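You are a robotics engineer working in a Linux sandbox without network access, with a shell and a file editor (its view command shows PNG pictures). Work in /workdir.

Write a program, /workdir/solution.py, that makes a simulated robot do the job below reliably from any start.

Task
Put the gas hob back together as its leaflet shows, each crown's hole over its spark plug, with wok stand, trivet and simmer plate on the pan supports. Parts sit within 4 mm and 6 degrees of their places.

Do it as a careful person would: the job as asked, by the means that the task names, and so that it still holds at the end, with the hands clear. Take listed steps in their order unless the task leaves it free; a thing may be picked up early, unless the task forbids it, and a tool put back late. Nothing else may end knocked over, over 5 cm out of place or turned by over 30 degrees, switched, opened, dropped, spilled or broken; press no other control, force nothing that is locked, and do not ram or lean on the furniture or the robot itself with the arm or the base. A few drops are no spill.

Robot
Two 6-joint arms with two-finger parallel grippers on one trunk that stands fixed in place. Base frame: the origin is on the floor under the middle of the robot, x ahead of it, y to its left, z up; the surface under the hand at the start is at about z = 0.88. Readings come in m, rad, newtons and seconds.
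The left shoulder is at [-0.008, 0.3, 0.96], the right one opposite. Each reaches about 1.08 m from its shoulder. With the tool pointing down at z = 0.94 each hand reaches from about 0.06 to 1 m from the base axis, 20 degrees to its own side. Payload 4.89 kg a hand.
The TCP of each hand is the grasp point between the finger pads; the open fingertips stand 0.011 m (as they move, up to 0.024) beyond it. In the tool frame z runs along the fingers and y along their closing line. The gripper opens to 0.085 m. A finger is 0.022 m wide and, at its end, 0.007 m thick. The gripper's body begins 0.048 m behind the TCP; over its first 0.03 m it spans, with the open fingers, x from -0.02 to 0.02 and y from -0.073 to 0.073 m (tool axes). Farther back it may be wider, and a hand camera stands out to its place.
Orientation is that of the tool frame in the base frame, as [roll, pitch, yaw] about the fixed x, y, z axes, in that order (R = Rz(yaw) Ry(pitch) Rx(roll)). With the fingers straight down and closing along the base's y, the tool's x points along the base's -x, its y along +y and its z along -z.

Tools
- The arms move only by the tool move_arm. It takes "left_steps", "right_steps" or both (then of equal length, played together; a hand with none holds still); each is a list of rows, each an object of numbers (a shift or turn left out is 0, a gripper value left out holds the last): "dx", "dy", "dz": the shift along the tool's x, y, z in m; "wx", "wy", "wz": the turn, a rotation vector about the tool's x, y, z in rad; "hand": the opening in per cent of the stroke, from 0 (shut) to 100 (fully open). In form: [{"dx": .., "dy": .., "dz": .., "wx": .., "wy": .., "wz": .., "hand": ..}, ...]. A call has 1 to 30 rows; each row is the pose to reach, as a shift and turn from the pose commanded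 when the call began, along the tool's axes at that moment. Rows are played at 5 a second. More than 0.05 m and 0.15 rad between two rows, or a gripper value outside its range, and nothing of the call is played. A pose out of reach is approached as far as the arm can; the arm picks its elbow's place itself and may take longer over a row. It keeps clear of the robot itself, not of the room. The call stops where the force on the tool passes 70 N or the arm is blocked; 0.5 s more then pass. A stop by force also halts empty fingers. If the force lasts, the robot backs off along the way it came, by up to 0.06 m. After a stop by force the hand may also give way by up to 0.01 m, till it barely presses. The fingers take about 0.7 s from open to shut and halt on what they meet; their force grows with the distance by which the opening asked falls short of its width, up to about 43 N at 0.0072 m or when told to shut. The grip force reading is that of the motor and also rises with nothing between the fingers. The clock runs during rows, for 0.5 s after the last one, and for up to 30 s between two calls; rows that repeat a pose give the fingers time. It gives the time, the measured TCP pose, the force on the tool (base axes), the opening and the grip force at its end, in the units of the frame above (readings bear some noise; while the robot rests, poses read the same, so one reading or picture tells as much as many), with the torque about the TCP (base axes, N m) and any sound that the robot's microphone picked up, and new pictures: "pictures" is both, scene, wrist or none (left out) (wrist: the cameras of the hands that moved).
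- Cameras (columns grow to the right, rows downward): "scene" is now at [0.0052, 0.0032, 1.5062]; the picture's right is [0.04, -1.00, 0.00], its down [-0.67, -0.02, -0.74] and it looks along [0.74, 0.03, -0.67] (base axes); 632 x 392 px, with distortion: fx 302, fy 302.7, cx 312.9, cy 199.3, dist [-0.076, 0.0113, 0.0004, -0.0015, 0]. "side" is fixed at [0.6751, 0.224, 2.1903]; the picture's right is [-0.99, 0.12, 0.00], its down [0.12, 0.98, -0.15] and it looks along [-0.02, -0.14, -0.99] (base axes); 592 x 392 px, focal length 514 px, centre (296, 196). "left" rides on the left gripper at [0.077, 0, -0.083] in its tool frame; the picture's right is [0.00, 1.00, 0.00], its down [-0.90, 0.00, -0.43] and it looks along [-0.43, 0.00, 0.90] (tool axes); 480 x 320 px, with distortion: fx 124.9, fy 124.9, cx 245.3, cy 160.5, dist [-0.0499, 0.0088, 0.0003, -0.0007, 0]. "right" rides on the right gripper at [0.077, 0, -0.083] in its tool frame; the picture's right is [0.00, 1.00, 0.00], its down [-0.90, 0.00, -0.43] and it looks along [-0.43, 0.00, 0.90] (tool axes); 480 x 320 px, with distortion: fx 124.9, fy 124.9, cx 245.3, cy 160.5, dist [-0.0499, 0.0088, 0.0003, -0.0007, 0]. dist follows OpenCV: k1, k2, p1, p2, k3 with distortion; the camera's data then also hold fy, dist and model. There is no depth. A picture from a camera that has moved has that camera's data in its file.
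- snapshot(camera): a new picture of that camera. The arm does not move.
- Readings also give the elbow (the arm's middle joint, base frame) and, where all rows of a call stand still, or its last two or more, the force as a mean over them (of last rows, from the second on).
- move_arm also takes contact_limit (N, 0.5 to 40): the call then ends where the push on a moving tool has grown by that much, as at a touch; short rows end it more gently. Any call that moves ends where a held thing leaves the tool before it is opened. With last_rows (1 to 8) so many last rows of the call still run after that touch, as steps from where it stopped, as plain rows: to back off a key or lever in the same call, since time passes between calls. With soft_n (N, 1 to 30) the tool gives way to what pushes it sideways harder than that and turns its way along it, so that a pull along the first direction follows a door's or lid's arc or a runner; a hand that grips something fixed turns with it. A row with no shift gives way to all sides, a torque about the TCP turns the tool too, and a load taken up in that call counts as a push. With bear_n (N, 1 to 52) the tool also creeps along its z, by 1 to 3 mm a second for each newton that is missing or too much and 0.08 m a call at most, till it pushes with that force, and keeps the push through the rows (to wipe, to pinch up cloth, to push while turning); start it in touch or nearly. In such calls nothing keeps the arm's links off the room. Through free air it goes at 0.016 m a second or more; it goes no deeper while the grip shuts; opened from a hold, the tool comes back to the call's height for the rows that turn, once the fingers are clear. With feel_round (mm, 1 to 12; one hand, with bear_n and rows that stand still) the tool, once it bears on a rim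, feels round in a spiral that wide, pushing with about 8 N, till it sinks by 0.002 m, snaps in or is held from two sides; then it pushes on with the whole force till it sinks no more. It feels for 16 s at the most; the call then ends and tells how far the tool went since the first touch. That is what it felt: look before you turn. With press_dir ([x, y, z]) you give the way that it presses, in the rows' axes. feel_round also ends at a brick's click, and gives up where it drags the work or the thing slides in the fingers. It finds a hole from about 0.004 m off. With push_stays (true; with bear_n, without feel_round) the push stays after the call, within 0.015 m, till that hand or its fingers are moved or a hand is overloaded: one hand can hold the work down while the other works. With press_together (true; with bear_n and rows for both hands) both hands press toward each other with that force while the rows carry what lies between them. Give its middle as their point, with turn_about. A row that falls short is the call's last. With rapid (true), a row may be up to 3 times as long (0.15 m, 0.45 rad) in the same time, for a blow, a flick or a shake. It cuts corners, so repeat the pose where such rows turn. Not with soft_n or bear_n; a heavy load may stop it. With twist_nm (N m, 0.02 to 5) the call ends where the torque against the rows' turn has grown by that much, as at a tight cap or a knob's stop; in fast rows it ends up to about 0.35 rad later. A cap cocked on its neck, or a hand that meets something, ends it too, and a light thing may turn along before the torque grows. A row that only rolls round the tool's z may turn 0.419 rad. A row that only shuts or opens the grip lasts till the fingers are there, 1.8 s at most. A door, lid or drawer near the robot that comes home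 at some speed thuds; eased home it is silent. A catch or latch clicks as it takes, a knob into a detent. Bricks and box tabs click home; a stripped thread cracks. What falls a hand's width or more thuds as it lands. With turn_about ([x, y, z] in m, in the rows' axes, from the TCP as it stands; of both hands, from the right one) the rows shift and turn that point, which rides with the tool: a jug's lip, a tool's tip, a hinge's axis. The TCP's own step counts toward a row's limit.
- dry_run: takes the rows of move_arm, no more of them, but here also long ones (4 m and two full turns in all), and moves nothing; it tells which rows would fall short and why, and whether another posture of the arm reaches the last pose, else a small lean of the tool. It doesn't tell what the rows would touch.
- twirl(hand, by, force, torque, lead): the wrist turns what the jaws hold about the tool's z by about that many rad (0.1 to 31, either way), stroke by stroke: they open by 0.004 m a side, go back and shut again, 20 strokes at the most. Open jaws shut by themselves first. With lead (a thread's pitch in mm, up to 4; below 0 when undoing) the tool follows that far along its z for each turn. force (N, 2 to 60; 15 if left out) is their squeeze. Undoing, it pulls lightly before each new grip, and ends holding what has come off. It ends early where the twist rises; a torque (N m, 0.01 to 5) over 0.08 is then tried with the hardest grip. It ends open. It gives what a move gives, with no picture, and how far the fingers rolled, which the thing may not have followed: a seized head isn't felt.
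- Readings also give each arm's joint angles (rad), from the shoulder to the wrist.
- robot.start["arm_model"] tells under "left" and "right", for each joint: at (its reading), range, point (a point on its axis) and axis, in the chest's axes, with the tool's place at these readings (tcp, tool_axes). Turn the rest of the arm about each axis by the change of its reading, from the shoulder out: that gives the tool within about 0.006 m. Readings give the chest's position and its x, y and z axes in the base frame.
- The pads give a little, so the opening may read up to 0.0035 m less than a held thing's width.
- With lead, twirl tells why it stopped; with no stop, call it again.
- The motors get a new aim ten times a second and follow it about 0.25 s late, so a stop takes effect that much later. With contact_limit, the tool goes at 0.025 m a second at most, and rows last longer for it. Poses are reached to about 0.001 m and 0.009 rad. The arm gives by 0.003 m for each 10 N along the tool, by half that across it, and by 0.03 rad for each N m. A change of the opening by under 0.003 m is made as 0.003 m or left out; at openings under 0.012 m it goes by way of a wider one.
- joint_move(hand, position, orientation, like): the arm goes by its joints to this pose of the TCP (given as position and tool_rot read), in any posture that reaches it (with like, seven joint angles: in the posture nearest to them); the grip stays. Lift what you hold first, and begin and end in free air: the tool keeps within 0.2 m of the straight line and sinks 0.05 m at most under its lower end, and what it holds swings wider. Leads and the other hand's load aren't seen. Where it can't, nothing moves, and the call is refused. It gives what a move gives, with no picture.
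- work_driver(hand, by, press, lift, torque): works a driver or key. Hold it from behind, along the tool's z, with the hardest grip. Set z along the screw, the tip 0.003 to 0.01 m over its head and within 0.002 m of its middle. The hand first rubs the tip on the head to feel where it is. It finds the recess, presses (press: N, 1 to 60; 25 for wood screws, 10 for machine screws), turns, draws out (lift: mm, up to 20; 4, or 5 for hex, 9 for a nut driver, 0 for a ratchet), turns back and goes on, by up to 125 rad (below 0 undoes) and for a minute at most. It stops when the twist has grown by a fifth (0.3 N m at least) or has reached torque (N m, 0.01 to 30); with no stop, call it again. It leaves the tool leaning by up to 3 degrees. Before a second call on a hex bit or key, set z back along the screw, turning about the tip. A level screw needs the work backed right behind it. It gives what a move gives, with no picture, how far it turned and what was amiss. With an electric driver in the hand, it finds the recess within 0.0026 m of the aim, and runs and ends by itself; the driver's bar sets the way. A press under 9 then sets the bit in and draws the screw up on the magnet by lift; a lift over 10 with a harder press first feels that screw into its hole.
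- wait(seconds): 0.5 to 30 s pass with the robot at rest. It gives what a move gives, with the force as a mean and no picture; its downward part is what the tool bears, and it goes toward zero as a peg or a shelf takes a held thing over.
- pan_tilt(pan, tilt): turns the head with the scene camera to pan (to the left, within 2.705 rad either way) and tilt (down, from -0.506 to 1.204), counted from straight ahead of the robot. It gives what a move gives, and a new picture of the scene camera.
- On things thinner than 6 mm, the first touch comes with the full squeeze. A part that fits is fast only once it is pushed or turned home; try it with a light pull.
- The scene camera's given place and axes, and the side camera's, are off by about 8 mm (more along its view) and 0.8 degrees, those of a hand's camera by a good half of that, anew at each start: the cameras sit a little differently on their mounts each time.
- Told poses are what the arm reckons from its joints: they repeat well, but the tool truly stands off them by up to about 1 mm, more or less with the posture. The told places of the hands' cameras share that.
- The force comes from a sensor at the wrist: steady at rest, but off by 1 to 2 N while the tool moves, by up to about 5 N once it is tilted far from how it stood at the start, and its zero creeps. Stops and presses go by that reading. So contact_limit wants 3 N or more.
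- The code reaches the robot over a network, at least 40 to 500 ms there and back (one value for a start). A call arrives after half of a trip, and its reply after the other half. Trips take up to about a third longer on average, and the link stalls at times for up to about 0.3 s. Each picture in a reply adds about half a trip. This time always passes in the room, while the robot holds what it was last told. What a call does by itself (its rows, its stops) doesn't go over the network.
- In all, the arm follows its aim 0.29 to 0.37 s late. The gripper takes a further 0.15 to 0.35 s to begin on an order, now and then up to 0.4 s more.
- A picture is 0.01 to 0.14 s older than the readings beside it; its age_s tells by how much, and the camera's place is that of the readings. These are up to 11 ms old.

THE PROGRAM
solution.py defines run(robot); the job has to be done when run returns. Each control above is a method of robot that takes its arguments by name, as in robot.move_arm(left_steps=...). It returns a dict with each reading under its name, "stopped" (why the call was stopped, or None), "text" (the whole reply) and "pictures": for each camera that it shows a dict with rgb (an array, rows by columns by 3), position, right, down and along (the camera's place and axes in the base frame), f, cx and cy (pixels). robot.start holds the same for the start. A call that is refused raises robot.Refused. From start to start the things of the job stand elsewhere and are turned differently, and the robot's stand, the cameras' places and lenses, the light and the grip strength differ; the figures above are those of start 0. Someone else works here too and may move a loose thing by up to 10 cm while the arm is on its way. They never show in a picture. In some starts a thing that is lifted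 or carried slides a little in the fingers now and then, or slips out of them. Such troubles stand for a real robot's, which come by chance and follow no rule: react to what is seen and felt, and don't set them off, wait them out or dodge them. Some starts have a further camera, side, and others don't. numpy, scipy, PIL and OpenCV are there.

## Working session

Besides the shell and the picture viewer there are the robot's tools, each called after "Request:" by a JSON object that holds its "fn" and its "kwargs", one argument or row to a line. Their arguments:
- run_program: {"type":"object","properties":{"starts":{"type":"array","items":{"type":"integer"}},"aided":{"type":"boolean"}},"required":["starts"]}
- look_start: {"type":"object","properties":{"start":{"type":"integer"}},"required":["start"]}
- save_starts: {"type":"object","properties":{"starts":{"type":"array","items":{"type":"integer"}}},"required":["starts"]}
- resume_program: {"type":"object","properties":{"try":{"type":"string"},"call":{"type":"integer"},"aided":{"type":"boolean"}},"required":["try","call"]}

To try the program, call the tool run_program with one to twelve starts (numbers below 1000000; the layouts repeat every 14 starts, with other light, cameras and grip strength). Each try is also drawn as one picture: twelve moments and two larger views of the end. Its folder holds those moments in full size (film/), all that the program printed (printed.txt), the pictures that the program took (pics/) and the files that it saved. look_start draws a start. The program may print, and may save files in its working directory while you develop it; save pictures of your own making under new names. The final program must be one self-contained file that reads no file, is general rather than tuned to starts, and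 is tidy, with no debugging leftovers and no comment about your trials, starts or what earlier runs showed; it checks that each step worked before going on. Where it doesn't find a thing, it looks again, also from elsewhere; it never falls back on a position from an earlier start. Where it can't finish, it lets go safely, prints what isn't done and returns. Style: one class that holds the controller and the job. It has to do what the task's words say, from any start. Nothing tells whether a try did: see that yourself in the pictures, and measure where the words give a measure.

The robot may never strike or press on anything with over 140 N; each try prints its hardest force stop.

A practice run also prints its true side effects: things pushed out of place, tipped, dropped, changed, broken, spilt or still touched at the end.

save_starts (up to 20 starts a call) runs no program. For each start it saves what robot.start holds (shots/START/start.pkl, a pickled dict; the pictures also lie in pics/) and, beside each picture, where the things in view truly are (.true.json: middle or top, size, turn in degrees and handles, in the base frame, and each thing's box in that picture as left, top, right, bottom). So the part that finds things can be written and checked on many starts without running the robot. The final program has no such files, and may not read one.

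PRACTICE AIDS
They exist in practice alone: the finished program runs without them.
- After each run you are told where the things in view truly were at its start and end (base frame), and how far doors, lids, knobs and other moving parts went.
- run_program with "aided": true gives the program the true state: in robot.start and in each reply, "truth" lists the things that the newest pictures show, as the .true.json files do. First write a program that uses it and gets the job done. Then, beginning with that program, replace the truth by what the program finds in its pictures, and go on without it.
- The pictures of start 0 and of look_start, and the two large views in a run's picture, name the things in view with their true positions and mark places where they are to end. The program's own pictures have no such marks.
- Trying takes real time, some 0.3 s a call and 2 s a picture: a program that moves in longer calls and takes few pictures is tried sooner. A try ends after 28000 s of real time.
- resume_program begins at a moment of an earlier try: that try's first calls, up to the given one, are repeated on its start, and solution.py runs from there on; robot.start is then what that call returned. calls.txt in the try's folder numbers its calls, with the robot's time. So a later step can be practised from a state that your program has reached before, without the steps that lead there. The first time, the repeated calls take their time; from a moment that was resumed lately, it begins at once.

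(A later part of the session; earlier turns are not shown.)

```bash
cd /workdir && cat src/c_camera.py src/d_room.py
```

```text
    # ------------------------------------------------------------------ cameras

    def view(self, name):
        """The named camera's picture in the last reply, with what is needed to measure in it."""
        picture = self.reply['pictures'][name]
        rgb = np.asarray(picture['rgb'], np.float32)
        view = Record(
            rgb=rgb, gray=rgb.mean(2), tone=(rgb / (.9 * np.percentile(rgb, 90, axis=(0, 1)))).min(2).astype(np.float32),
            hand=name if name in HANDS else None,
            focal=np.array([picture['f'], picture.get('fy', picture['f'])]),
            centre=np.array([picture['cx'], picture['cy']]) - .5,
            lens=np.array(picture.get('dist', np.zeros(5)), float), free=np.ones(rgb.shape[:2], np.float32))
        view.dim = np.sqrt(cv2.GaussianBlur(view.gray, (0, 0), .6) / 255)
        if view.hand:
            view.pose = self.base_pose(name)
            view.free = self.past_the_hand(view, self.width(name))
        else:
            axes = np.column_stack([picture[key] for key in ('right', 'down', 'along')])
            view.pose = np.array(picture['position'], float), Rotation.from_matrix(axes).as_matrix()
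        return view

    def past_the_hand(self, view, width):
        """1 for the pixels of a hand camera that do not show the hand itself, else 0."""
        rows, columns = view.gray.shape
        pixels = np.dstack(np.meshgrid(np.arange(1.5, columns, 4), np.arange(1.5, rows, 4)))
        flat = cv2.undistortPoints(((pixels - view.centre) / view.focal).reshape(-1, 1, 2), np.eye(3), view.lens)
        rays = np.c_[flat[:, 0], np.ones(len(flat))] @ CAMERA_AXES.T
        rays[:, 1] = abs(rays[:, 1]) + 1e-9
        free = np.ones(len(rays), bool)
        for low, high in hand_boxes(width):
            a, b = (low - .004 - CAMERA_AT) / rays, (high + .004 - CAMERA_AT) / rays
            enter, leave = np.minimum(a, b).max(1), np.maximum(a, b).min(1)
            free &= (enter > leave) | (leave < 0)
        free = cv2.resize(free.reshape(pixels.shape[:2]).astype(np.float32), (columns, rows))
        return (free > .99).astype(np.float32)

    def look(self, hand, p, R, width=None):
        self.move(hand, p, R, width, pictures='wrist')
        return self.view(hand)

    def camera(self, view):
        """Where the camera of a view was, and its axes."""
        p, R = self.to_hob(view.hand or 'right', *view.pose)
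        if view.hand:
            mount = self.arms[view.hand].mount
            p, R = p + R @ (CAMERA_AT + mount[:3]), R @ CAMERA_AXES @ rot(mount[3:])
        return p, R

    def project(self, view, points):
        p, R = self.camera(view)
        seen = (points - p) @ R
        depth = np.maximum(seen[..., 2], 1e-3)
        x, y = seen[..., 0] / depth, seen[..., 1] / depth
        r, (k1, k2, p1, p2, k3) = x * x + y * y, view.lens
        gain = 1 + r * (k1 + r * (k2 + r * k3))
        pixels = np.stack([x * gain + 2 * p1 * x * y + p2 * (r + 2 * x * x),
                           y * gain + 2 * p2 * x * y + p1 * (r + 2 * y * y)], -1) * view.focal + view.centre
        pixels[r > 6] = -99
        return pixels

    def sample(self, view, points, image=None):
        """What a view shows at a table of points; NaN where it does not show them."""
        pixels = self.project(view, points).astype(np.float32)
        values = cv2.remap(view.gray if image is None else image, pixels, None, cv2.INTER_LINEAR)
        values[cv2.remap(view.free, pixels, None, cv2.INTER_LINEAR) < .99] = np.nan
        return values

    @staticmethod
    def grid(low, high, pitch, z):
        x, y = np.meshgrid(*(np.arange(a, b + pitch / 2, pitch) for a, b in zip(low, high)), indexing='ij')
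        return np.dstack([x, y, np.full_like(x, z)])

    @staticmethod
    def blend(layers, share=.5):
        """The quantile over the layers of those that hold a value at a place."""
        ranked = np.sort(layers, axis=0)
        count = np.isfinite(ranked).sum(0)
        rank = np.round(share * np.maximum(count - 1, 0)).astype(int)
        return np.take_along_axis(ranked, rank[None], 0)[0]

    def edges(self, view, points, outward, reach):
        """The strongest dark-to-light edge within reach (pixels) of each point of an outline.

        Gives its pixel, the outward direction in the picture, and whether there is one.
        """
        pixels = self.project(view, points)
        along = self.project(view, points + 1e-3 * np.cross(UP, outward)) - pixels
        across = along[:, ::-1] * [-1, 1] / (np.linalg.norm(along, axis=1)[:, None] + 1e-9)
        across *= np.sign((across * (self.project(view, points + 1e-3 * outward) - pixels)).sum(1))[:, None]
        shifts = np.arange(-reach - 2, reach + 2.1, .25)
        line = (pixels[:, None] + across[:, None] * shifts[:, None]).transpose(2, 0, 1)[::-1]
        slope = 4 * gaussian_filter1d(map_coordinates(view.gray, line, order=1), 2.5, order=1)
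        peak, row = slope[:, 8:-8].argmax(1) + 8, np.arange(len(points))
        a, b, c = slope[row, peak - 1], slope[row, peak], slope[row, peak + 1]
        found = (b >= np.maximum(a, c)) & (b > 10) & (map_coordinates(view.free, line, order=1).min(1) > .99)
        shift = shifts[peak] + .125 * (a - c) / np.minimum(a - 2 * b + c, -1e-6)
        return pixels + across * shift[:, None], across, found

    # ------------------------------------------------------------------ the hob's frame

    def spot_hob(self, views):
        """Sets both arms' frames roughly, from the dark rectangle of the glass."""
        for arm in self.arms.values():
            arm.origin, arm.yaw = COUNTER * UP, 0.
        table = self.grid((-1.3, -1.3), (1.3, 1.3), .01, GLASS[2])
        light = self.blend([self.sample(v, table) / np.percentile(v.gray, 85) for v in views])
        dark = np.nan_to_num(np.clip((.35 - light) / .15, -1, 1))
        stamp, best = self.grid((-.42, -.42), (.42, .42), .01, 0), (-np.inf,)
        for yaw in np.arange(-90, 90, 1.5) * DEG:
            outside = (abs(stamp @ spin(yaw)) - GLASS)[..., :2].max(2)
            inner, border = outside < 0, abs(outside - .02) < .02
            rim = abs(outside + .02) < .02
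            kernel = (inner / inner.sum() + rim / rim.sum()) / 2 - border / border.sum()
            score = cv2.filter2D(dark.astype(np.float32), -1, kernel)
            best = max(best, (score.max(), yaw, tuple(table.reshape(-1, 3)[score.argmax()])))
        score, yaw, middle = best
        if toward(yaw) @ middle < 0:
            yaw += np.pi
        for arm in self.arms.values():
            arm.origin, arm.yaw = at(middle, COUNTER), yaw
        return score > 1

    def find_hob(self):
        views = [self.view(name) for name in ('scene', *HANDS)]
        for pan in (-.5, 0, -1, .5, None):
            if self.spot_hob(views):
                return
            if pan is not None:
                self.reply = self.robot.pan_tilt(pan=pan, tilt=.7)
                views.append(self.view('scene'))
        raise RuntimeError('the hob is not in sight')

    def fit_glass(self, hand, views):
        """Fits the camera's mount and the arm's frame to the glass's edges; gives the misfit."""
        arm = self.arms[hand]
        run = np.linspace(-.96, .96, 50)[:, None]
        outward = np.repeat(toward(np.arange(4) * np.pi / 2), 50, 0)
        outline = (outward + np.tile(run, (4, 1)) * np.cross(UP, outward)) * GLASS

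        def settle(x):
            arm.mount, arm.origin, arm.yaw = x[:6], at(x[6:8], arm.origin[2]), x[8]

        def silhouette(view):
            behind = ((outline - self.camera(view)[0]) * outward).sum(1) > 0
            return outline + np.outer(behind, GLASS[2] * UP)

        def misfit(x):
            settle(x)
            parts = [((self.project(view, points) - pixels) * across).sum(1) - x[9]
                     for view, points, pixels, across in marks]
            return np.concatenate(parts + [x[:6] * 30])

        x = np.r_[arm.mount, arm.origin[:2], arm.yaw, 0]
        for reach in (16, 8, 3, 2):
            marks = []
            for view in views:
                points = silhouette(view)
                pixels, across, found = self.edges(view, points, outward, reach)
                marks.append((view, points[found], pixels[found], across[found]))
            fit = least_squares(misfit, x, loss='cauchy', f_scale=reach / 6, x_scale='jac')
            x = fit.x
            settle(x)
        return np.median(abs(fit.fun)) if len(fit.fun) > 40 * len(views) else np.inf

    def calibrate(self, hand):
        """Feels the height of the glass and looks at its front left corner from all sides."""
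        arm = self.arms[hand]
        corner = GLASS * [-1, 1, 0]
        spot = corner + [.04, -.04, 0]
        self.move(hand, at(spot, .2), down(0), STROKE)
        self.move(hand, at(spot, .045), down(0), 0)
        if not self.touch(hand, at(spot, .015)):
            raise RuntimeError('the glass is not where it was seen')
        arm.origin = arm.origin + UP * (self.pose(hand)[0][2] - tip_length(0) - GLASS[2])
        self.rise(hand, .1)
        views = []
        for x, y, z, heading, lean in CALIBRATION:
            R = down(heading * DEG, lean * DEG)
            p = corner + [x, y, z] - R @ CAMERA_AT
            if self.solve(hand, p, R, .1) is not None:
                views.append(self.look(hand, p, R, STROKE))
        if self.fit_glass(hand, views) > .4:
            raise RuntimeError('the edges of the glass are not clear')
        arm.calibrated = True
        return views

    # ------------------------------------------------------------------ obstacles and routes

    def bare(self, view):
        """1 for the pixels that look like the empty counter: light, pale and smooth."""
        counter = np.nanpercentile(self.sample(view, self.table[::4, ::4], view.rgb)[self.worktop[::4, ::4]], 65, axis=0)
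        tone = cv2.GaussianBlur(view.rgb / counter.astype(np.float32), (0, 0), 1)
        light = tone.mean(2)
        plain = (light > .55) & (np.ptp(tone, axis=2) < .15 * light) & (np.hypot(*np.gradient(light)) < .04)
        return cv2.erode(plain.astype(np.float32), np.ones((3, 3)))

    def footprint(self, part, margin=0.):
        area = apart(self.table, part.place) < part.radius + margin
        if part.handle:
            area |= apart(self.table, part.place + part.handle * toward(part.angle)) < .028 + margin
        return area

    def outlined(self, views, unknown):
        """Where low things lie, even as pale as the counter: inside the outlines on which the views agree."""
        slopes = self.blend([np.gradient(np.log(self.sample(v, self.table + .015 * UP) + 5)) for v in views])
        outline = (np.nan_to_num(np.hypot(*slopes)) > .03) & unknown
        area = np.zeros(outline.shape, np.uint8)
        for contour in cv2.findContours(outline.astype(np.uint8), cv2.RETR_EXTERNAL, cv2.CHAIN_APPROX_SIMPLE)[0]:
            cv2.fillConvexPoly(area, cv2.convexHull(contour), 1)
        return cv2.morphologyEx(area * unknown, cv2.MORPH_OPEN, np.ones((6, 6))) > 0

    def map_obstacles(self, views):
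        """Carves a height map: space is free where the counter or a known part is seen through it."""
        x, y = self.table[..., 0], self.table[..., 1]
        aisle = (x < -.44) & (y < .76) | (x < -.22) & (y < .36) | (x < GLASS[0] + .012) & (y < GLASS[1] + .012)
        known = aisle.copy()
        for part in self.parts.values():
            if part.place is not None:
                known |= self.footprint(part, .012 + part.height / 2)
        floors = [(known | (self.sample(v, self.table, self.bare(v)) > .5)).astype(np.float32) for v in views]
        levels = np.r_[np.arange(0, .05, .005), np.arange(.05, .161, .01)]
        self.heights = np.zeros_like(x)
        for z, above in zip(levels, np.r_[levels[1:], TALL]):
            through = 0
            for view, floor in zip(views, floors):
                eye = self.camera(view)[0]
                gain, (row, column) = eye[2] / max(eye[2] - z, .02), (eye[:2] - MAP_LOW) / MAP_PITCH
                warp = np.array([[gain, 0, column * (1 - gain)], [0, gain, row * (1 - gain)]])
                through = through + cv2.warpAffine(floor, warp, floor.shape[::-1], flags=cv2.WARP_INVERSE_MAP)
            self.heights[(through < 1.5) & (self.heights >= z - .011)] = above
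        disc = cv2.getStructuringElement(cv2.MORPH_ELLIPSE, (9, 9))
        bulk = cv2.morphologyEx(self.heights, cv2.MORPH_OPEN, disc)
        tall = cv2.dilate(bulk, disc)
        self.heights = np.where(tall > .11, tall, np.minimum(self.heights, np.clip(bulk, .03, .06)))
        self.heights[self.outlined(views, self.worktop & ~known & (self.heights < .03))] = .03
        self.heights[aisle] = 0
        self.heights[(x > np.where(y > GLASS[1], WALL - HANGING, WALL)) | (y < -GLASS[1] - .04) & (x > -GLASS[0])] = TALL

    def relief(self, *without):
        """The height map with the hob, the supports and the other parts on it; the bare counter lies at -1."""
        heights = np.where(self.heights > 0, self.heights, -1)
        areas = [((abs(self.table) < GLASS).all(2), GLASS[2])]
        areas += [(apart(self.table, at(middle, 0)) < radius, top) for middle, radius, top in FIXTURES]
        areas += [(self.footprint(part), part.place[2] + part.height)
                  for part in self.parts.values() if part.place is not None and part.name not in without]
        for support in self.supports:
            if support.place is None:
                behind = self.table[..., 0] - GLASS[0]
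                leaning = (behind > 0) & (abs(self.table[..., 1] - support.goal[1]) < FRAME[1] + .02)
                areas.append((leaning, np.minimum(behind[leaning] / np.tan(LEAN), TALL)))
            else:
                x, y, _ = (self.table - support.place).transpose(2, 0, 1)
                edge = np.maximum(abs(x) - FRAME[0], abs(y) - FRAME[1])
                frame = (edge < .005) & ((edge > -.005) | (abs(x - CROSSBAR) < .005))
                areas.append((frame, .019) if support.done and not self.held else (edge < .02, .051))
                for cross in support.crosses:
                    off = abs(self.table[..., :2] - cross)
                    areas.append(((edge < .005) & (off.min(2) < .004) & (off.max(2) > .03), .051))
        for area, top in areas:
            heights[area] = np.maximum(heights[area], top)
        return heights

    def note_obstacle(self, hand):
        """Enters in the height map that something stands under the fingertips, and ends the step."""
        (p, R), width = self.pose(hand), self.width(hand)
        for side in (1, -1):
            tip = p + R @ [0, side * (width / 2 + .004), tip_length(width)]
            near = apart(self.table, tip) < .005
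            self.heights[near] = np.maximum(self.heights[near], tip[2])
        raise RuntimeError('something is in the way of the fingers')

    @staticmethod
    def cloud(width, count):
        """Points of the hand in tool axes, blurred the more the farther they are from the fingertips."""
        random = np.random.default_rng(0)
        camera = [(.03, 0, -.11), (.1, .025, -.065)]
        clouds = []
        for (low, high), blur in zip([*hand_boxes(width), camera], (.002, .005, .01, .01, .01)):
            points = random.uniform(low, high, (count, 3)) + random.normal(0, blur, (count, 3)) * [1, 1, 0]
            points[:, 2] = high[2] - (high[2] - points[:, 2]) ** 2 / (high[2] - low[2])
            clouds += [points, points * [-1 if high[0] == -low[0] else 1, -1, 1]]
        return np.vstack(clouds)

    @staticmethod
    def depth(heights, points):
        """How far the points lie under the height map."""
        cell = np.clip(np.round((points[..., :2] - MAP_LOW) / MAP_PITCH).astype(int), 0, np.array(heights.shape) - 1)
        return heights[cell[..., 0], cell[..., 1]] - points[..., 2]

    def crowding(self, heights, points):
        """The share of the points that lie under the height map."""
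        return np.clip(self.depth(heights, points) / .002, 0, 1).mean()

    def lane(self, part, start, end):
        """The way for a part that leads over the fewest things and keeps over the counter, in case it falls."""
        heights, table = self.relief(part.name)[::3, ::3], self.table[::3, ::3]
        x, y = table[..., 0], table[..., 1]
        void = (x < -.17) & (y < .03) | (x < -GLASS[0] - .02) & (y < GLASS[1] + .06) | (x < -.44)
        flat, toll = (heights > 0) & (y > GLASS[1]), 1
        for things, margin, price in ((flat, .005, 3), (heights > .014, .02, 6), (heights > .05, .06, 20), (void, .01, 30)):
            room = distance_transform_edt(~things) * 3 * MAP_PITCH - part.radius
            toll = toll + price * np.clip((margin - room) / (part.radius + margin), 0, 1)
        steps = [(i, j) for i, j in product(range(-2, 3), repeat=2) if np.gcd(i, j) == 1]
        offsets = [i * toll.shape[1] + j for i, j in steps]
        toll[:, [0, 1, -2, -1]] = 1e3
        graph = diags(toll.ravel()) @ diags(np.hypot(*np.transpose(steps)), offsets, (toll.size,) * 2)
        table = table.reshape(-1, 3)
        cell, last = (apart(table, p).argmin() for p in (start, end))
        onward, points = dijkstra(graph, indices=last, return_predecessors=True)[1], [start]
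        while cell != last:
            cell = onward[cell]
            points.append(at(table[cell], start[2]))
        points = np.array(points + [end])
        run = np.r_[0, np.cumsum(apart(points[1:], points[:-1]) + 1e-9)]
        points = interp1d(run, points, axis=0)(np.linspace(0, run[-1], 61))
        return np.vstack([start, gaussian_filter1d(points, 2, axis=0, mode='nearest')[1:-1], end])

    def routes(self, hand, p, R, width, load, low):
        """Ways to a pose as (points, turns), the best first: over what is low, by a margin, and round what is not."""
        (p0, R0), shares = self.pose(hand), np.linspace(0, 1, 61)
        swing, margin, slope = self.swing(hand, p, R0, R), .025, .6
        heights, cloud = self.relief(), np.vstack([self.cloud(self.width(hand), 15), self.cloud(width, 15)])
        vias = [(p0 + p) / 2, *self.grid((-.3, -.05), (.1, .55), .15, 0).reshape(-1, 3)]
        ways = [(interp1d([0, .5, 1], [p0, via, p], axis=0)(shares), np.zeros(3), .5) for via in vias]
        floors = [np.linspace(p0[2], p[2], 61), max(p0[2], p[2]), np.maximum(p0[2] - shares / 2, p[2] - shares[::-1] / 2)]
        if load is not None:
            heights, cloud, middle = self.relief(self.held.name), np.vstack([cloud, load]), load.mean(0)
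            ways.append((self.lane(self.held, p0 + R0 @ middle, p + R @ middle), middle, 0))
            floors, margin, slope = floors[2:], .01, .4
        elif low == TALL:
            floors = floors[:2]
        ground = maximum_filter(np.clip(heights, 0, low) * (heights < TALL), 2 * int(margin / MAP_PITCH) + 1) + margin
        routes = []
        for early, late in ((0, 1), (0, .5), (.5, 1), (.3, .7)):
            turns = swing(np.clip((shares - early) / (late - early), 0, 1))
            turned = cloud @ turns.as_matrix().transpose(0, 2, 1)
            for (way, offset, extra), floor in product(ways, floors):
                points = (way - turns.apply(offset)) * [1, 1, 0]
                lowest = self.depth(ground, points[:, None] + turned).max(1)
                points[:, 2] = np.maximum((lowest - slope * apart(points[:, None], points)).max(1), floor)
                cost = np.linalg.norm(np.diff([p0, *points, p], axis=0), axis=1).sum() - .01 * (late - early) + extra
                routes.append((cost + 300 * self.crowding(heights, points[:, None] + turned), points, turns))
        return [route[1:] for route in sorted(routes, key=lambda route: route[0])]

    def passable(self, hand, points, turns):
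        """Whether the arm reaches all of a path without its wrist running into the stop."""
        roll = self.joints(hand)[5]
        for point, R in zip(points[5::5], turns[5::5].as_matrix()):
            q = self.solve(hand, point, R)
            if q is None or abs(q[5] - roll) > np.pi:
                return False
            roll = q[5]
        return True

    def travel(self, hand, p, R, width=None, load=None, **options):
        """Goes to a pose by the best way.

        load: points of the part that it holds, in the tool's axes. It is carried low and slowly, as it may fall.
        """
        opening = self.width(hand) if width is None else width
        routes = (route for low in (TALL, .06) for route in self.routes(hand, p, R, opening, load, low))
        points, turns = next((route for route in routes if self.passable(hand, *route)), (None, None))
        if points is None:
            raise RuntimeError(f'no way leads the {hand} arm there')
        step = .04 if load is None else .015
        if points[0, 2] > self.pose(hand)[0][2] + .012:
            self.rise(hand, points[0, 2], step)
        points, turns = np.vstack([self.pose(hand)[0], points, p]), turns[np.r_[0, :61, 60]]
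        if points[-2, 2] > p[2] + .012:
            self.follow(hand, points[:-1], turns[:-1], width, step)
            points, turns = points[-2:], turns[-2:]
        self.follow(hand, points, turns, width, step, **options)

    def park(self, hand):
        if not self.arms[hand].parked:
            self.travel(hand, *self.to_hob(hand, PARK[hand], down(0)))
            self.arms[hand].parked = True

    def reach(self, hand, p, R):
        """Joint angles for a pose that the arm can take with ease, coming from above; else None."""
        if any(apart(p, spot) < .02 and np.trace(R.T @ axes) > 2.8 for spot, axes in self.arms[hand].beyond):
            return None
        q = self.solve(hand, p, R, .1)
        return q if q is not None and (p[2] > .12 or self.solve(hand, at(p, .12), R, .1) is not None) else None

    def freest(self, hand, poses, width, without=()):
        """The cost and the index of the reachable pose that keeps the hand clearest of things."""
        heights, cloud = self.relief(*without), self.cloud(width, 300)
        roll, best = self.joints(hand)[5], (np.inf, None)
        costs = [self.crowding(heights, p + cloud @ R.T) for p, R in poses]
        for k in np.argsort(costs):
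            q = self.reach(hand, *poses[k]) if costs[k] < best[0] else None
            if q is not None:
                best = min(best, (costs[k] + 2e-4 * abs(q[5] - roll), k))
        return best

    def hover(self, hand, poses, width, without=(), above=.02):
        """Goes to a point above the freest of the poses, and gives that pose."""
        k = self.freest(hand, poses, width, without)[1]
        if k is None:
            raise RuntimeError(f'a pose is out of reach of the {hand} arm')
        p, R = poses[k]
        self.travel(hand, p + above * UP, R, width)
        return p, R

    def look_down(self, hand, eye, leans=(0, 15), headings=np.arange(-180, 180, 15)):
        """Takes a picture with the hand's camera at the eye; None if the arm cannot get it there."""
        for lean in leans:
            poses = [(eye - R @ CAMERA_AT, R) for R in (down(a * DEG, lean * DEG) for a in headings)]
            cost, k = self.freest(hand, poses, STROKE)
            if cost < .003:
                self.travel(hand, *poses[k], STROKE, pictures='wrist')
                return self.view(hand)
        return None

    def use(self, hand):
        """Gets the other arm out of the way, and this one calibrated."""
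        for other in HANDS:
            if other != hand:
                self.park(other)
        self.hand = hand
        if not self.arms[hand].calibrated:
            self.travel(hand, np.array([-.25, .3, .25]), down(0))
            self.surveyed += self.calibrate(hand)

    def hand_for(self, place):
        """The hand at work; it is changed if only the other one gets over the place."""
        able = [hand for hand, heading in product(HANDS, (0, 90, 180, -90))
                if self.reach(hand, at(place, .1), down(heading * DEG)) is not None]
        if able and self.hand not in able:
            self.use(able[0])
        return self.hand
```

```bash
cd /workdir && cat src/e_find.py src/h_supports.py; sed -n 262,282p src/f_carry.py; cat final.py build.py
```

```text
    # ------------------------------------------------------------------ finding the parts

    @staticmethod
    def grain(layers):
        """The run of the edges in some layers, as complex numbers of twice their angle."""
        field = []
        for layer in layers:
            gx, gy = np.gradient(cv2.GaussianBlur(layer, (5, 5), .7))
            steepest = np.maximum(cv2.dilate(np.nan_to_num(np.hypot(gx, gy)), np.ones((5, 5))), .02)
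            slope = (gx + 1j * gy) / steepest
            field.append((slope * abs(slope)) ** 2)
        return np.nansum(field, 0) / np.maximum(np.isfinite(field).sum(0), 1)

    @staticmethod
    def off_tone(model, tone, pitch):
        """For each place in a table of tones, how far those round it are from the part's."""
        reach = int(model.radius / pitch) + 7
        radii, off = 1e3 * pitch * np.hypot(*np.mgrid[-reach:reach + 1, -reach:reach + 1]), np.zeros(tone.shape)
        for inner, outer, darkest, lightest in model.tones:
            band = 1. * (abs(radii - (inner + outer) / 2) <= (outer - inner) / 2)
            mean = (fftconvolve(np.nan_to_num(tone), band, 'same')
                    / np.maximum(fftconvolve(np.isfinite(tone), band, 'same'), .5))
            off += abs(mean - np.clip(mean, darkest, lightest))
        return off

    def spot(self, part, views, low, high):
        """The best few places for the part in a region, going by its outline and tones."""
        pitch, (z, *radii) = .002, part.outline
        table = self.grid(np.subtract(low, part.radius), np.add(high, part.radius), pitch, z)
        layers = np.array([self.sample(view, table, view.tone) for view in views])
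        stamp = self.grid((-.08, -.08), (.08, .08), pitch, 0) @ [1, 1j, 0]
        ring = sum(np.exp(-.5 * ((abs(stamp) - r) / .001) ** 2) for r in radii)
        score = fftconvolve(self.grain(layers), ring / ring.sum() * np.exp(-2j * np.angle(stamp)), 'same').real
        score -= 2 * self.off_tone(part, self.blend(layers), pitch)
        for other in self.parts.values():
            if other is not part and other.place is not None and other.place[2] < GLASS[2]:
                score[apart(table, other.place) < other.radius + part.radius - .012] = -1
        places = []
        for _ in range(5):
            place = table.reshape(-1, 3)[score.argmax()]
            places.append((score.max(), grounded(place)))
            score[apart(table, place) < max(.012, part.radius / 2)] = -1
        return places

    def contrast(self, views, points, signs, image='tone'):
        """How well edges show in the views. A row of points holds their insides, then their outsides."""
        inside, outside = np.split(np.array([self.sample(v, points, vars(v)[image]) for v in views]), 2, axis=2)
        rise = (outside - inside) / np.sqrt(abs(outside - inside) + .03)
        seen = np.maximum(np.isfinite(rise).sum((0, 2)), .6 * rise[:, 0].size)
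        return np.nansum(np.where(signs == 0, abs(rise), rise * signs), (0, 2)) / seen

    def match(self, part, views, places, angles, chosen=slice(None)):
        """How well the part's edges show in the views, for each of its trial poses."""
        pairs = part.pairs[:, chosen].reshape(-1, 3)
        turned = np.exp(1j * angles)[:, None] * (pairs @ [1, 1j, 0])
        points = np.dstack([turned.real, turned.imag, np.broadcast_to(pairs[:, 2], turned.shape)])
        return self.contrast(views, points + places[:, None], part.signs[chosen])

    def fit(self, part, views, place):
        """The match, place and turn of the part, from a guess within some 6 mm."""
        for span, pitch in ((.0075, .0015), (.0015, .0005)):
            places = self.grid(place[:2] - span, place[:2] + span, pitch, place[2]).reshape(-1, 3)
            place = places[self.match(part, views, places, np.zeros(len(places)), ~part.marks).argmax()]
        angle = 0.
        if part.fold:
            angles = np.arange(0, 360 / part.fold, 1.5) * DEG
            angle = angles[self.match(part, views, np.tile(place, (len(angles), 1)), angles, part.marks).argmax()]
        steps = np.stack(np.meshgrid(*[[0, -1, 1]] * 3), -1).reshape(-1, 3)
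        for size in np.repeat([.0006, .0003], 4):
            places, angles = place + steps * [size, size, 0], angle + steps[:, 2] * size / .03
            scores = self.match(part, views, places, angles)
            place, angle = places[scores.argmax()], angles[scores.argmax()]
        return scores.max(), place, angle

    def search(self, part, views, low, high):
        """The best fit of the part in a region of the counter; a handle counts most, as it shows best."""
        fits = []
        for rough, guess in self.spot(part, views, low, high):
            score, place, angle = fit = self.fit(part, views, guess)
            handle = part.handle and self.match(part, views, place[None], np.array([angle]), part.marks)[0]
            fits.append((rough / 2 + score + 1.5 * handle, fit))
        return max(fits, key=lambda pair: pair[0])[1]

    def rest_range(self, part, table):
        """Between which heights the middle of the part may come to rest over each place of a table."""
        heights = np.maximum(self.relief(part.name, part.after), 0)
        if not part.covers:
            return -1, self.depth(maximum_filter(heights, 2 * int(part.radius / MAP_PITCH)), table) + .003
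        disc = part.radius * np.vstack([k * toward(np.arange(0, 2 * np.pi, .2 / k)) for k in (.3, .65, .93)])
        under = self.depth(heights, table[..., None, :] + disc)
        rest = np.min([(under - disc[:, :2] @ slope).max(-1) for slope in product(np.arange(-4, 5) * .1, repeat=2)], 0)
        return -maximum_filter(-rest, 3), maximum_filter(rest, 5)

    def unlikely(self, part, model, views, tables, pitch):
        """What speaks against each place of some tables: wrong tones, a wrong height, earlier vain tries."""
        layers = (self.blend([self.sample(v, table + model.outline[0] * UP, v.tone) for v in views], .3)
                  for table in tables)
        z, (low, high) = tables[..., 2], self.rest_range(part, tables[0] * [1, 1, 0])
        return (2.5 * np.array([self.off_tone(model, tone, pitch) for tone in layers])
                + 20 * np.maximum(abs(z - np.clip(z, low, high)) - .005, 0)
                + .07 * sum(apart(tables, place) < .02 for place in part.sightings))

    def spot_astray(self, part, model, views, middle):
        """The best place near a point for each of many tilts, as (match, pose), going by the outline.

        A pose is the place, the turn about x and y as the rise that it gives the rim, and the turn about z.
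        """
        pitch, (z, *radii) = .002, model.outline
        margin = int(model.radius / pitch) + 6
        reach = .07 + margin * pitch
        tables = np.array([self.grid(middle[:2] - reach, middle[:2] + reach, pitch, level)
                           for level in np.arange(-.03, max(part.goal[2] + .05, .065) + .05, pitch)])
        volume = np.array([self.grain([self.sample(v, table, v.dim) for v in views]) for table in tables])
        inner = np.array([(16, len(tables) - 29), (margin, tables.shape[1] - margin), (margin, tables.shape[2] - margin)])
        places = tables[tuple(slice(*span) for span in inner)].reshape(-1, 3)
        doubt = self.unlikely(part, model, views, tables[16:-29], pitch)[:, margin:-margin, margin:-margin]
        angles, found = np.linspace(0, 2 * np.pi, 40, endpoint=False), []
        for rise in product(np.arange(-3, 4) * .006, repeat=2):
            if np.hypot(*rise) < .0195:
                tilt, score = rot(np.r_[rise, 0] / model.radius), -doubt
                for r, angle in product(radii, angles):
                    shift = np.roll(np.round(tilt @ at(r * toward(angle), z) / pitch).astype(int), 1)
                    block = volume[tuple(slice(*span) for span in inner + shift[:, None])]
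                    score = score + (block * np.exp(-2j * angle)).real / (len(radii) * len(angles))
                found.append((score.max(), np.r_[places[score.argmax()], rise, 0]))
        return sorted(found, key=lambda pair: -pair[0])

    def fit_astray(self, model, views, pose):
        """The match and the pose of a part that may lie at any height and tilt, from a close guess."""
        def scores(poses, chosen):
            turns = Rotation.from_rotvec(poses[:, 3:] * [1, 1, 0] / model.radius) * Rotation.from_euler('z', poses[:, 5:])
            points = poses[:, None, :3] + model.pairs[:, chosen].reshape(-1, 3) @ turns.as_matrix().transpose(0, 2, 1)
            return self.contrast(views, points, model.signs[chosen], 'dim')

        steps = np.array([(*step, 0) for step in product((0, -1, 1), repeat=5)]) * [.5, .5, 1, 1, 1, 0]
        for size in (.002, .002, .001, .001, .0005):
            poses = pose + size * steps
            pose = poses[scores(poses, ~model.marks).argmax()]
        if model.fold:
            poses = pose + np.outer(np.arange(0, 360 / model.fold, 1.5) * DEG, np.eye(6)[5])
            pose = poses[scores(poses, model.marks).argmax()]
        no_handle = model.handle and max(.18 - scores(pose[None], model.marks)[0], 0)
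        return scores(pose[None], slice(None))[0] - 4 * no_handle, pose

    def markings(self, cap, views, pose):
        """By how much more edges show on the top of a supposed cap than on a real one, which is plain."""
        square = self.grid((-cap.radius,) * 2, (cap.radius,) * 2, .002, cap.height)
        top = pose[:3] + square @ rot(pose[3:] * [1, 1, 0] / cap.radius).T
        slopes = self.blend([np.hypot(*np.gradient(self.sample(v, top, v.dim))) for v in views])
        return max(np.percentile(np.nan_to_num(slopes[apart(square, UP) < cap.radius - .009]), 90) - .05, 0)

    def search_astray(self, part, views, middle):
        """The best match, place, tilt and turn of a part that has fallen near a point."""
        model = Record(**DIM_SHAPES.get(part.name, {**SHAPES[part.name], 'tones': ()}))
        fits = []
        for rough, guess in self.spot_astray(part, model, views, middle)[:5]:
            score, pose = self.fit_astray(model, views, guess)
            fits.append((rough + score - ('cap' in part.name and 2.5 * self.markings(part, views, pose)), pose))
        score, pose = max(fits, key=lambda fit: fit[0])
        return score, pose[:3], rot(pose[3:] * [1, 1, 0] / part.radius), pose[5]

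    # ------------------------------------------------------------------ the pan supports

    @staticmethod
    def frame_pairs():
        """Points on and beside the bars of a support's frame, in its own axes."""
        bars = [((x, y, 0), (side, 0, 0)) for x in (-FRAME[0], CROSSBAR)
                for y in np.linspace(-.12, .12, 13) for side in (1, -1)]
        bars += [((x, y, 0), (0, side, 0)) for y in (-FRAME[1], FRAME[1])
                 for x in np.linspace(-.19, .15, 15) for side in (1, -1)]
        points, outward = np.array(bars).transpose(1, 0, 2)
        return np.vstack([points + .003 * outward, points + .008 * outward])

    def fit_leaning(self, views, y):
        """The match, the middle of the top bar and the lean of a support that stands near y."""
        pairs = self.frame_pairs() + [FRAME[0], 0, 0]

        def tops(trials):
            return np.c_[trials[:, :2], .008 + 2 * FRAME[0] * np.cos(trials[:, 2])]

        def scores(trials):
            turns = Rotation.from_euler('yz', trials[:, 2:] + [np.pi / 2, 0]).as_matrix()
            return self.contrast(views, tops(trials)[:, None] + pairs @ turns.transpose(0, 2, 1), np.ones(len(pairs) // 2))

        trials = np.array(list(product(np.arange(.28, .4, .007), y + np.arange(-.1, .1, .004), np.array([8, 14, 20]) * DEG, [0])))
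        best, steps = trials[scores(trials).argmax()], np.array(list(product((0, -1, 1), repeat=4)))
        for size in np.repeat([.003, .0015, .0007], 5):
            trials = best + size * steps * [1, 1, 4, 6]
            best = trials[scores(trials).argmax()]
        return scores(best[None])[0], tops(best[None])[0], best[2]

    def swing_path(self, hand, support, top, lean):
        """The tool's path that lets a support down like a lid; its top bar rolls between the pads."""
        slope = np.linspace(np.pi / 2 + lean, 3 * DEG, 41)
        rays = np.c_[-np.cos(slope), 0 * slope, np.sin(slope)]
        low = np.maximum(np.cos(slope), 0)[:, None]
        steer = np.clip(support.goal[1] - top[1], -.012, .012)
        bars = top - .39 * rays[0] + (.39 + .012 * low) * rays + low * [0, steer, .008]
        leans = np.interp(slope, [5 * DEG, 62 * DEG], [0, 83 * DEG])
        x, y, _ = top - self.to_hob(hand, self.arms[hand].points[0], np.eye(3))[0]
        for handle, side in product(support.handles, (-1, 1)):
            headings = np.interp(slope, [75 * DEG, 95 * DEG], [0, .8 * np.arctan2(y + handle, x)])
            turns = np.array([down(*angles) @ spin(side * np.pi / 2) for angles in zip(headings, leans)])
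            points = bars + [0, handle, 0] - .008 * turns[:, :, 2]
            if all(self.solve(hand, p, R, .12) is not None for p, R in zip(points[::5], turns[::5])):
                return points, turns
        raise RuntimeError(f'the {hand} arm cannot swing the {support.name}')

    def find_leaning(self, hand, support):
        """Looks for the support at the wall behind the hob; gives its top bar and its lean, or None."""
        y = support.goal[1]
        points, turns = self.swing_path(hand, support, np.array([.335, y - .01, .39]), LEAN)
        self.travel(hand, np.array([0, y, .24]), turns[26], .04)
        for shift in (0, .05, -.05):
            stations = np.array([(.14, 0, .35), (.2, 0, .4)]) + [0, points[0, 1] + shift, 0]
            if shift == 0 or all(self.solve(hand, p, turns[0], .1) is not None for p in stations):
                score, top, lean = self.fit_leaning([self.look(hand, p, turns[0]) for p in stations], y)
                self.note('leaning', score, top * 1e3, lean / DEG)
                if score > .38:
                    return top, lean
        self.move(hand, np.array([0, y, .24]), turns[26])
        return None

    def lower_support(self, hand, support, top, lean):
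        """Takes a leaning support by its top bar and lays it down on the hob."""
        points, turns = self.swing_path(hand, support, top, lean)
        self.move(hand, points[0] - .04 * turns[0][:, 2], turns[0])
        self.touch(hand, points[0], step=.005)
        if not .007 < self.grip(hand, 0) < .015:
            self.grip(hand, .04)
            self.move(hand, points[0] - .1 * turns[0][:, 2], turns[0], step=.02)
            raise RuntimeError(f'the fingers missed the {support.name}')
        hinge = top[0] - 2 * FRAME[0] * np.sin(lean)
        support.place = np.array([hinge - FRAME[0] - .004, (top[1] + support.goal[1]) / 2, 0])
        self.follow(hand, points, Rotation.from_matrix(turns), step=.02, turn=.07)
        self.touch(hand, at(points[-1], .01), 18)
        self.grip(hand, .022)
        self.rise(hand, .1, .02)

    def pinch(self, hand, support, point, heading):
        """Shuts the fingers on a bar of a lying support; the hand gives way, and so measures where it lies."""
        for shift in (0, .025, -.025):
            R = down(heading * DEG + support.goal_angle)
            across = R[:, 1]
            p = support.place + spin(support.goal_angle) @ point + tip_length(.009) * UP
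            poses = [(p + shift * across, R), (p + shift * across, spin(np.pi) @ R)]
            start, R = self.hover(hand, poses, .04, above=.06 - point[2])
            blocked = self.touch(hand, start, 5, .005) and self.pose(hand)[0][2] > start[2] + .004
            if not blocked:
                self.play(hand, [self.pose(hand)] * 8, 0, soft_n=2)
                if .005 < self.width(hand) < .012:
                    support.place = support.place + across * (across @ (self.pose(hand)[0] - p))
                    self.note('pinch', support.place * 1e3, rotvec(R.T @ self.pose(hand)[1]) / DEG)
                    return R
                self.grip(hand, .03)
        raise RuntimeError(f'the fingers do not find the {support.name}')

    def align_support(self, hand, support, goal, anyway=False):
        """Feels where a lying support is and tells whether that is the goal; if not, lifts it there."""
        felt = False
        with suppress(RuntimeError):
            self.pinch(hand, support, *support.pinches[0])
            self.grip(hand, .03)
            felt = True
        R = self.pinch(hand, support, *support.pinches[1])
        there = felt and not anyway and apart(support.place, goal) < .0018
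        if not there:
            p = self.pose(hand)[0]
            q = at(goal + spin(support.goal_angle) @ support.pinches[1][0], p[2])
            self.move(hand, p + .012 * UP, R, step=.003)
            self.move(hand, q + .012 * UP, R, step=.003, pressing=True)
            self.touch(hand, q - .01 * UP, 12)
            support.place = goal
        self.grip(hand, .03)
        self.rise(hand, .1, .02)
        return there

    def lies_flat(self, hand, support):
        """Feels whether the support stands on the glass, and not partly on its neighbour or on a knob."""
        top = support.place + support.probe + tip_length(0) * UP
        self.hover(hand, [(top, down(a * DEG)) for a in (90, -90)], 0, above=.015)
        self.touch(hand, top - .005 * UP, 3)
        excess = self.pose(hand)[0][2] - top[2]
        self.note('flat', excess * 1e3)
        self.rise(hand, .1, .02)
        return excess < .0025

    def fit_support(self, support):
        """Lays the support down if it leans at the wall, else feels for it on the hob, and brings it to its place.

        While its neighbour has yet to come down, it is kept a little farther out.
        """
        self.use('right')
        leaning = (support.place is None or support.failures) and self.find_leaning('right', support)
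        if leaning:
            self.lower_support('right', support, *leaning)
        elif support.place is None:
            support.place = support.goal + [.012, 0, 0]
        outward = np.array([0, np.sign(support.goal[1]), 0])
        if any(other.place is None for other in self.supports):
            self.align_support('right', support, support.goal + .006 * outward)
            return
        goal = support.goal
        for _ in range(4):
            if self.align_support('right', support, goal):
                support.done = self.lies_flat('right', support)
                if support.done:
                    return
                goal = support.goal + [.001, 0, 0] + .001 * outward
                self.align_support('right', support, goal, anyway=True)
        raise RuntimeError(f'the {support.name} does not stay in its place')
        view = self.look_at(self.hand_for(part.goal), part, part.goal)
        if part.covers and part.covers != 'wok crown':
            part.done = self.hidden(self.parts[part.covers], view)
        else:
            model = Record(**SEATED_SHAPES.get(part.name, SHAPES[part.name]))
            score, place, angle = self.fit(model, [view], part.goal)
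            self.note('check', part.name, score, (place - part.goal)[:2] * 1e3, (angle - part.goal_angle) / DEG)
            part.done = score > model.sure and self.in_place(part, place, angle)
        part.place, part.astray, part.shaken = part.goal, not part.done, False
        if part.after:
            self.parts[part.after].shaken = self.parts[part.after].done
        if not part.done:
            raise RuntimeError(f'the {part.name} does not sit right')

    def carry(self, part, view=None):
        """Takes the part to its place, or to a stopover on the way there."""
        way = self.way = self.approach(part, view)
        self.take(part, way)
        self.put(part, way, way.goal, way.turn)
        if way.goal is not part.goal:
            part.stops = 0 if view else part.stops + 1
"hob.py without the logging calls -> solution.py (or the given file)"
import re,sys,subprocess
subprocess.run(['python','build.py'])
s=''.join(l for l in open('hob.py') if not re.match(r'\s*self\.note\(',l))
s=s.replace('''        except self.troubles as trouble:
            thing.failures += 1''','''        except self.troubles:
            thing.failures += 1''').replace('''        except self.troubles as trouble:
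            self.recover()

''','''        except self.troubles:
            self.recover()

''')
compile(s,'s','exec'); assert 'self.note(' not in s
open(sys.argv[1] if len(sys.argv)>1 else 'solution.py','w').write(s)
print(len(s.splitlines()),'lines; longest',max(map(len,s.splitlines())),'; over 120:',sum(len(l)>120 for l in s.splitlines()))
import glob
s=''.join(open(f).read() for f in sorted(glob.glob('/workdir/src/?_*.py')))
open('/workdir/hob.py','w').write(s)
```

```bash
cd /workdir && awk 'length>120{print FILENAME":"FNR": "length": "$0}' src/*.py | grep -v self.note; cat judge.py; cat devrun.py
```

```text
src/a_parts.py:86: 121:         corners.append((3e-5 * abs(lean), at(radius * toward(bearing * DEG) - R @ middle, tip - R[2] @ corner) / 1e3, R))
src/c_camera.py:8: 121:             rgb=rgb, gray=rgb.mean(2), tone=(rgb / (.9 * np.percentile(rgb, 90, axis=(0, 1)))).min(2).astype(np.float32),
src/d_room.py:5: 121:         counter = np.nanpercentile(self.sample(view, self.table[::4, ::4], view.rgb)[self.worktop[::4, ::4]], 65, axis=0)
src/d_room.py:51: 121:         self.heights[(x > np.where(y > GLASS[1], WALL - HANGING, WALL)) | (y < -GLASS[1] - .04) & (x > -GLASS[0])] = TALL
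src/d_room.py:114: 124:         for things, margin, price in ((flat, .005, 3), (heights > .014, .02, 6), (heights > .05, .06, 20), (void, .01, 30)):
src/d_room.py:139: 122:         floors = [np.linspace(p0[2], p[2], 61), max(p0[2], p[2]), np.maximum(p0[2] - shares / 2, p[2] - shares[::-1] / 2)]
src/e_find.py:115: 122:         inner = np.array([(16, len(tables) - 29), (margin, tables.shape[1] - margin), (margin, tables.shape[2] - margin)])
src/e_find.py:132: 122:             turns = Rotation.from_rotvec(poses[:, 3:] * [1, 1, 0] / model.radius) * Rotation.from_euler('z', poses[:, 5:])
src/f_carry.py:158: 121:         self.play(hand, [(p - depth * UP, spin(a * DEG) @ R) for a in (4, 8, 8, 0, -8, -8, 0) * 2 + (0,)], pressing=True)
src/h_supports.py:23: 123:             return self.contrast(views, tops(trials)[:, None] + pairs @ turns.transpose(0, 2, 1), np.ones(len(pairs) // 2))
src/h_supports.py:25: 130:         trials = np.array(list(product(np.arange(.28, .4, .007), y + np.arange(-.1, .1, .004), np.array([8, 14, 20]) * DEG, [0])))
src/i_job.py:65: 121:                 return step, min(ready, key=lambda part: self.plan(part).cost + .002 * part.failures + .05 * part.height)
"judge.py RUN: errors at the end from the last truth in a dev log + troubles"
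import sys,glob,re,pickle,numpy as np
sys.path.insert(0,'/workdir')
for d in sorted(glob.glob(f'/workdir/runs/{int(sys.argv[1]):03d}_start*')):
    L=open(d+'/log.txt').read().splitlines()
    T=[re.sub(r'; the commanded.*|(?<=\d)\.\d','',l.replace('## TROUBLE ','').replace(' | ',' '))[:110] for l in L if 'TROUBLE' in l]
    print('==',d.split('start')[-1],L[-1].split()[0],open(d+'/printed.txt').read().strip()[-160:].replace('\n',' '))
    for t in T[:int(sys.argv[2]) if len(sys.argv)>2 else 6]: print('   ',t)
import sys,os; sys.path.insert(0,'/workdir')
from devjob import *
class T(D):
    slow=0
    def play(s,hand,poses,width=None,pressing=False,**o):
        t,u=time.time(),s.reply['time']; r=super().play(hand,poses,width,pressing,**o)
        k=(time.time()-t)/(s.reply['time']-u)
        if k>6: s.L.write(f"{s.reply['time']:.0f} ## RATE {k:.1f}\n")
        s.slow=s.slow+1 if k>10 else 0
        if s.slow>3: raise KeyboardInterrupt
        return r
def run(robot): go(robot,lambda J:J.run(),T)
```

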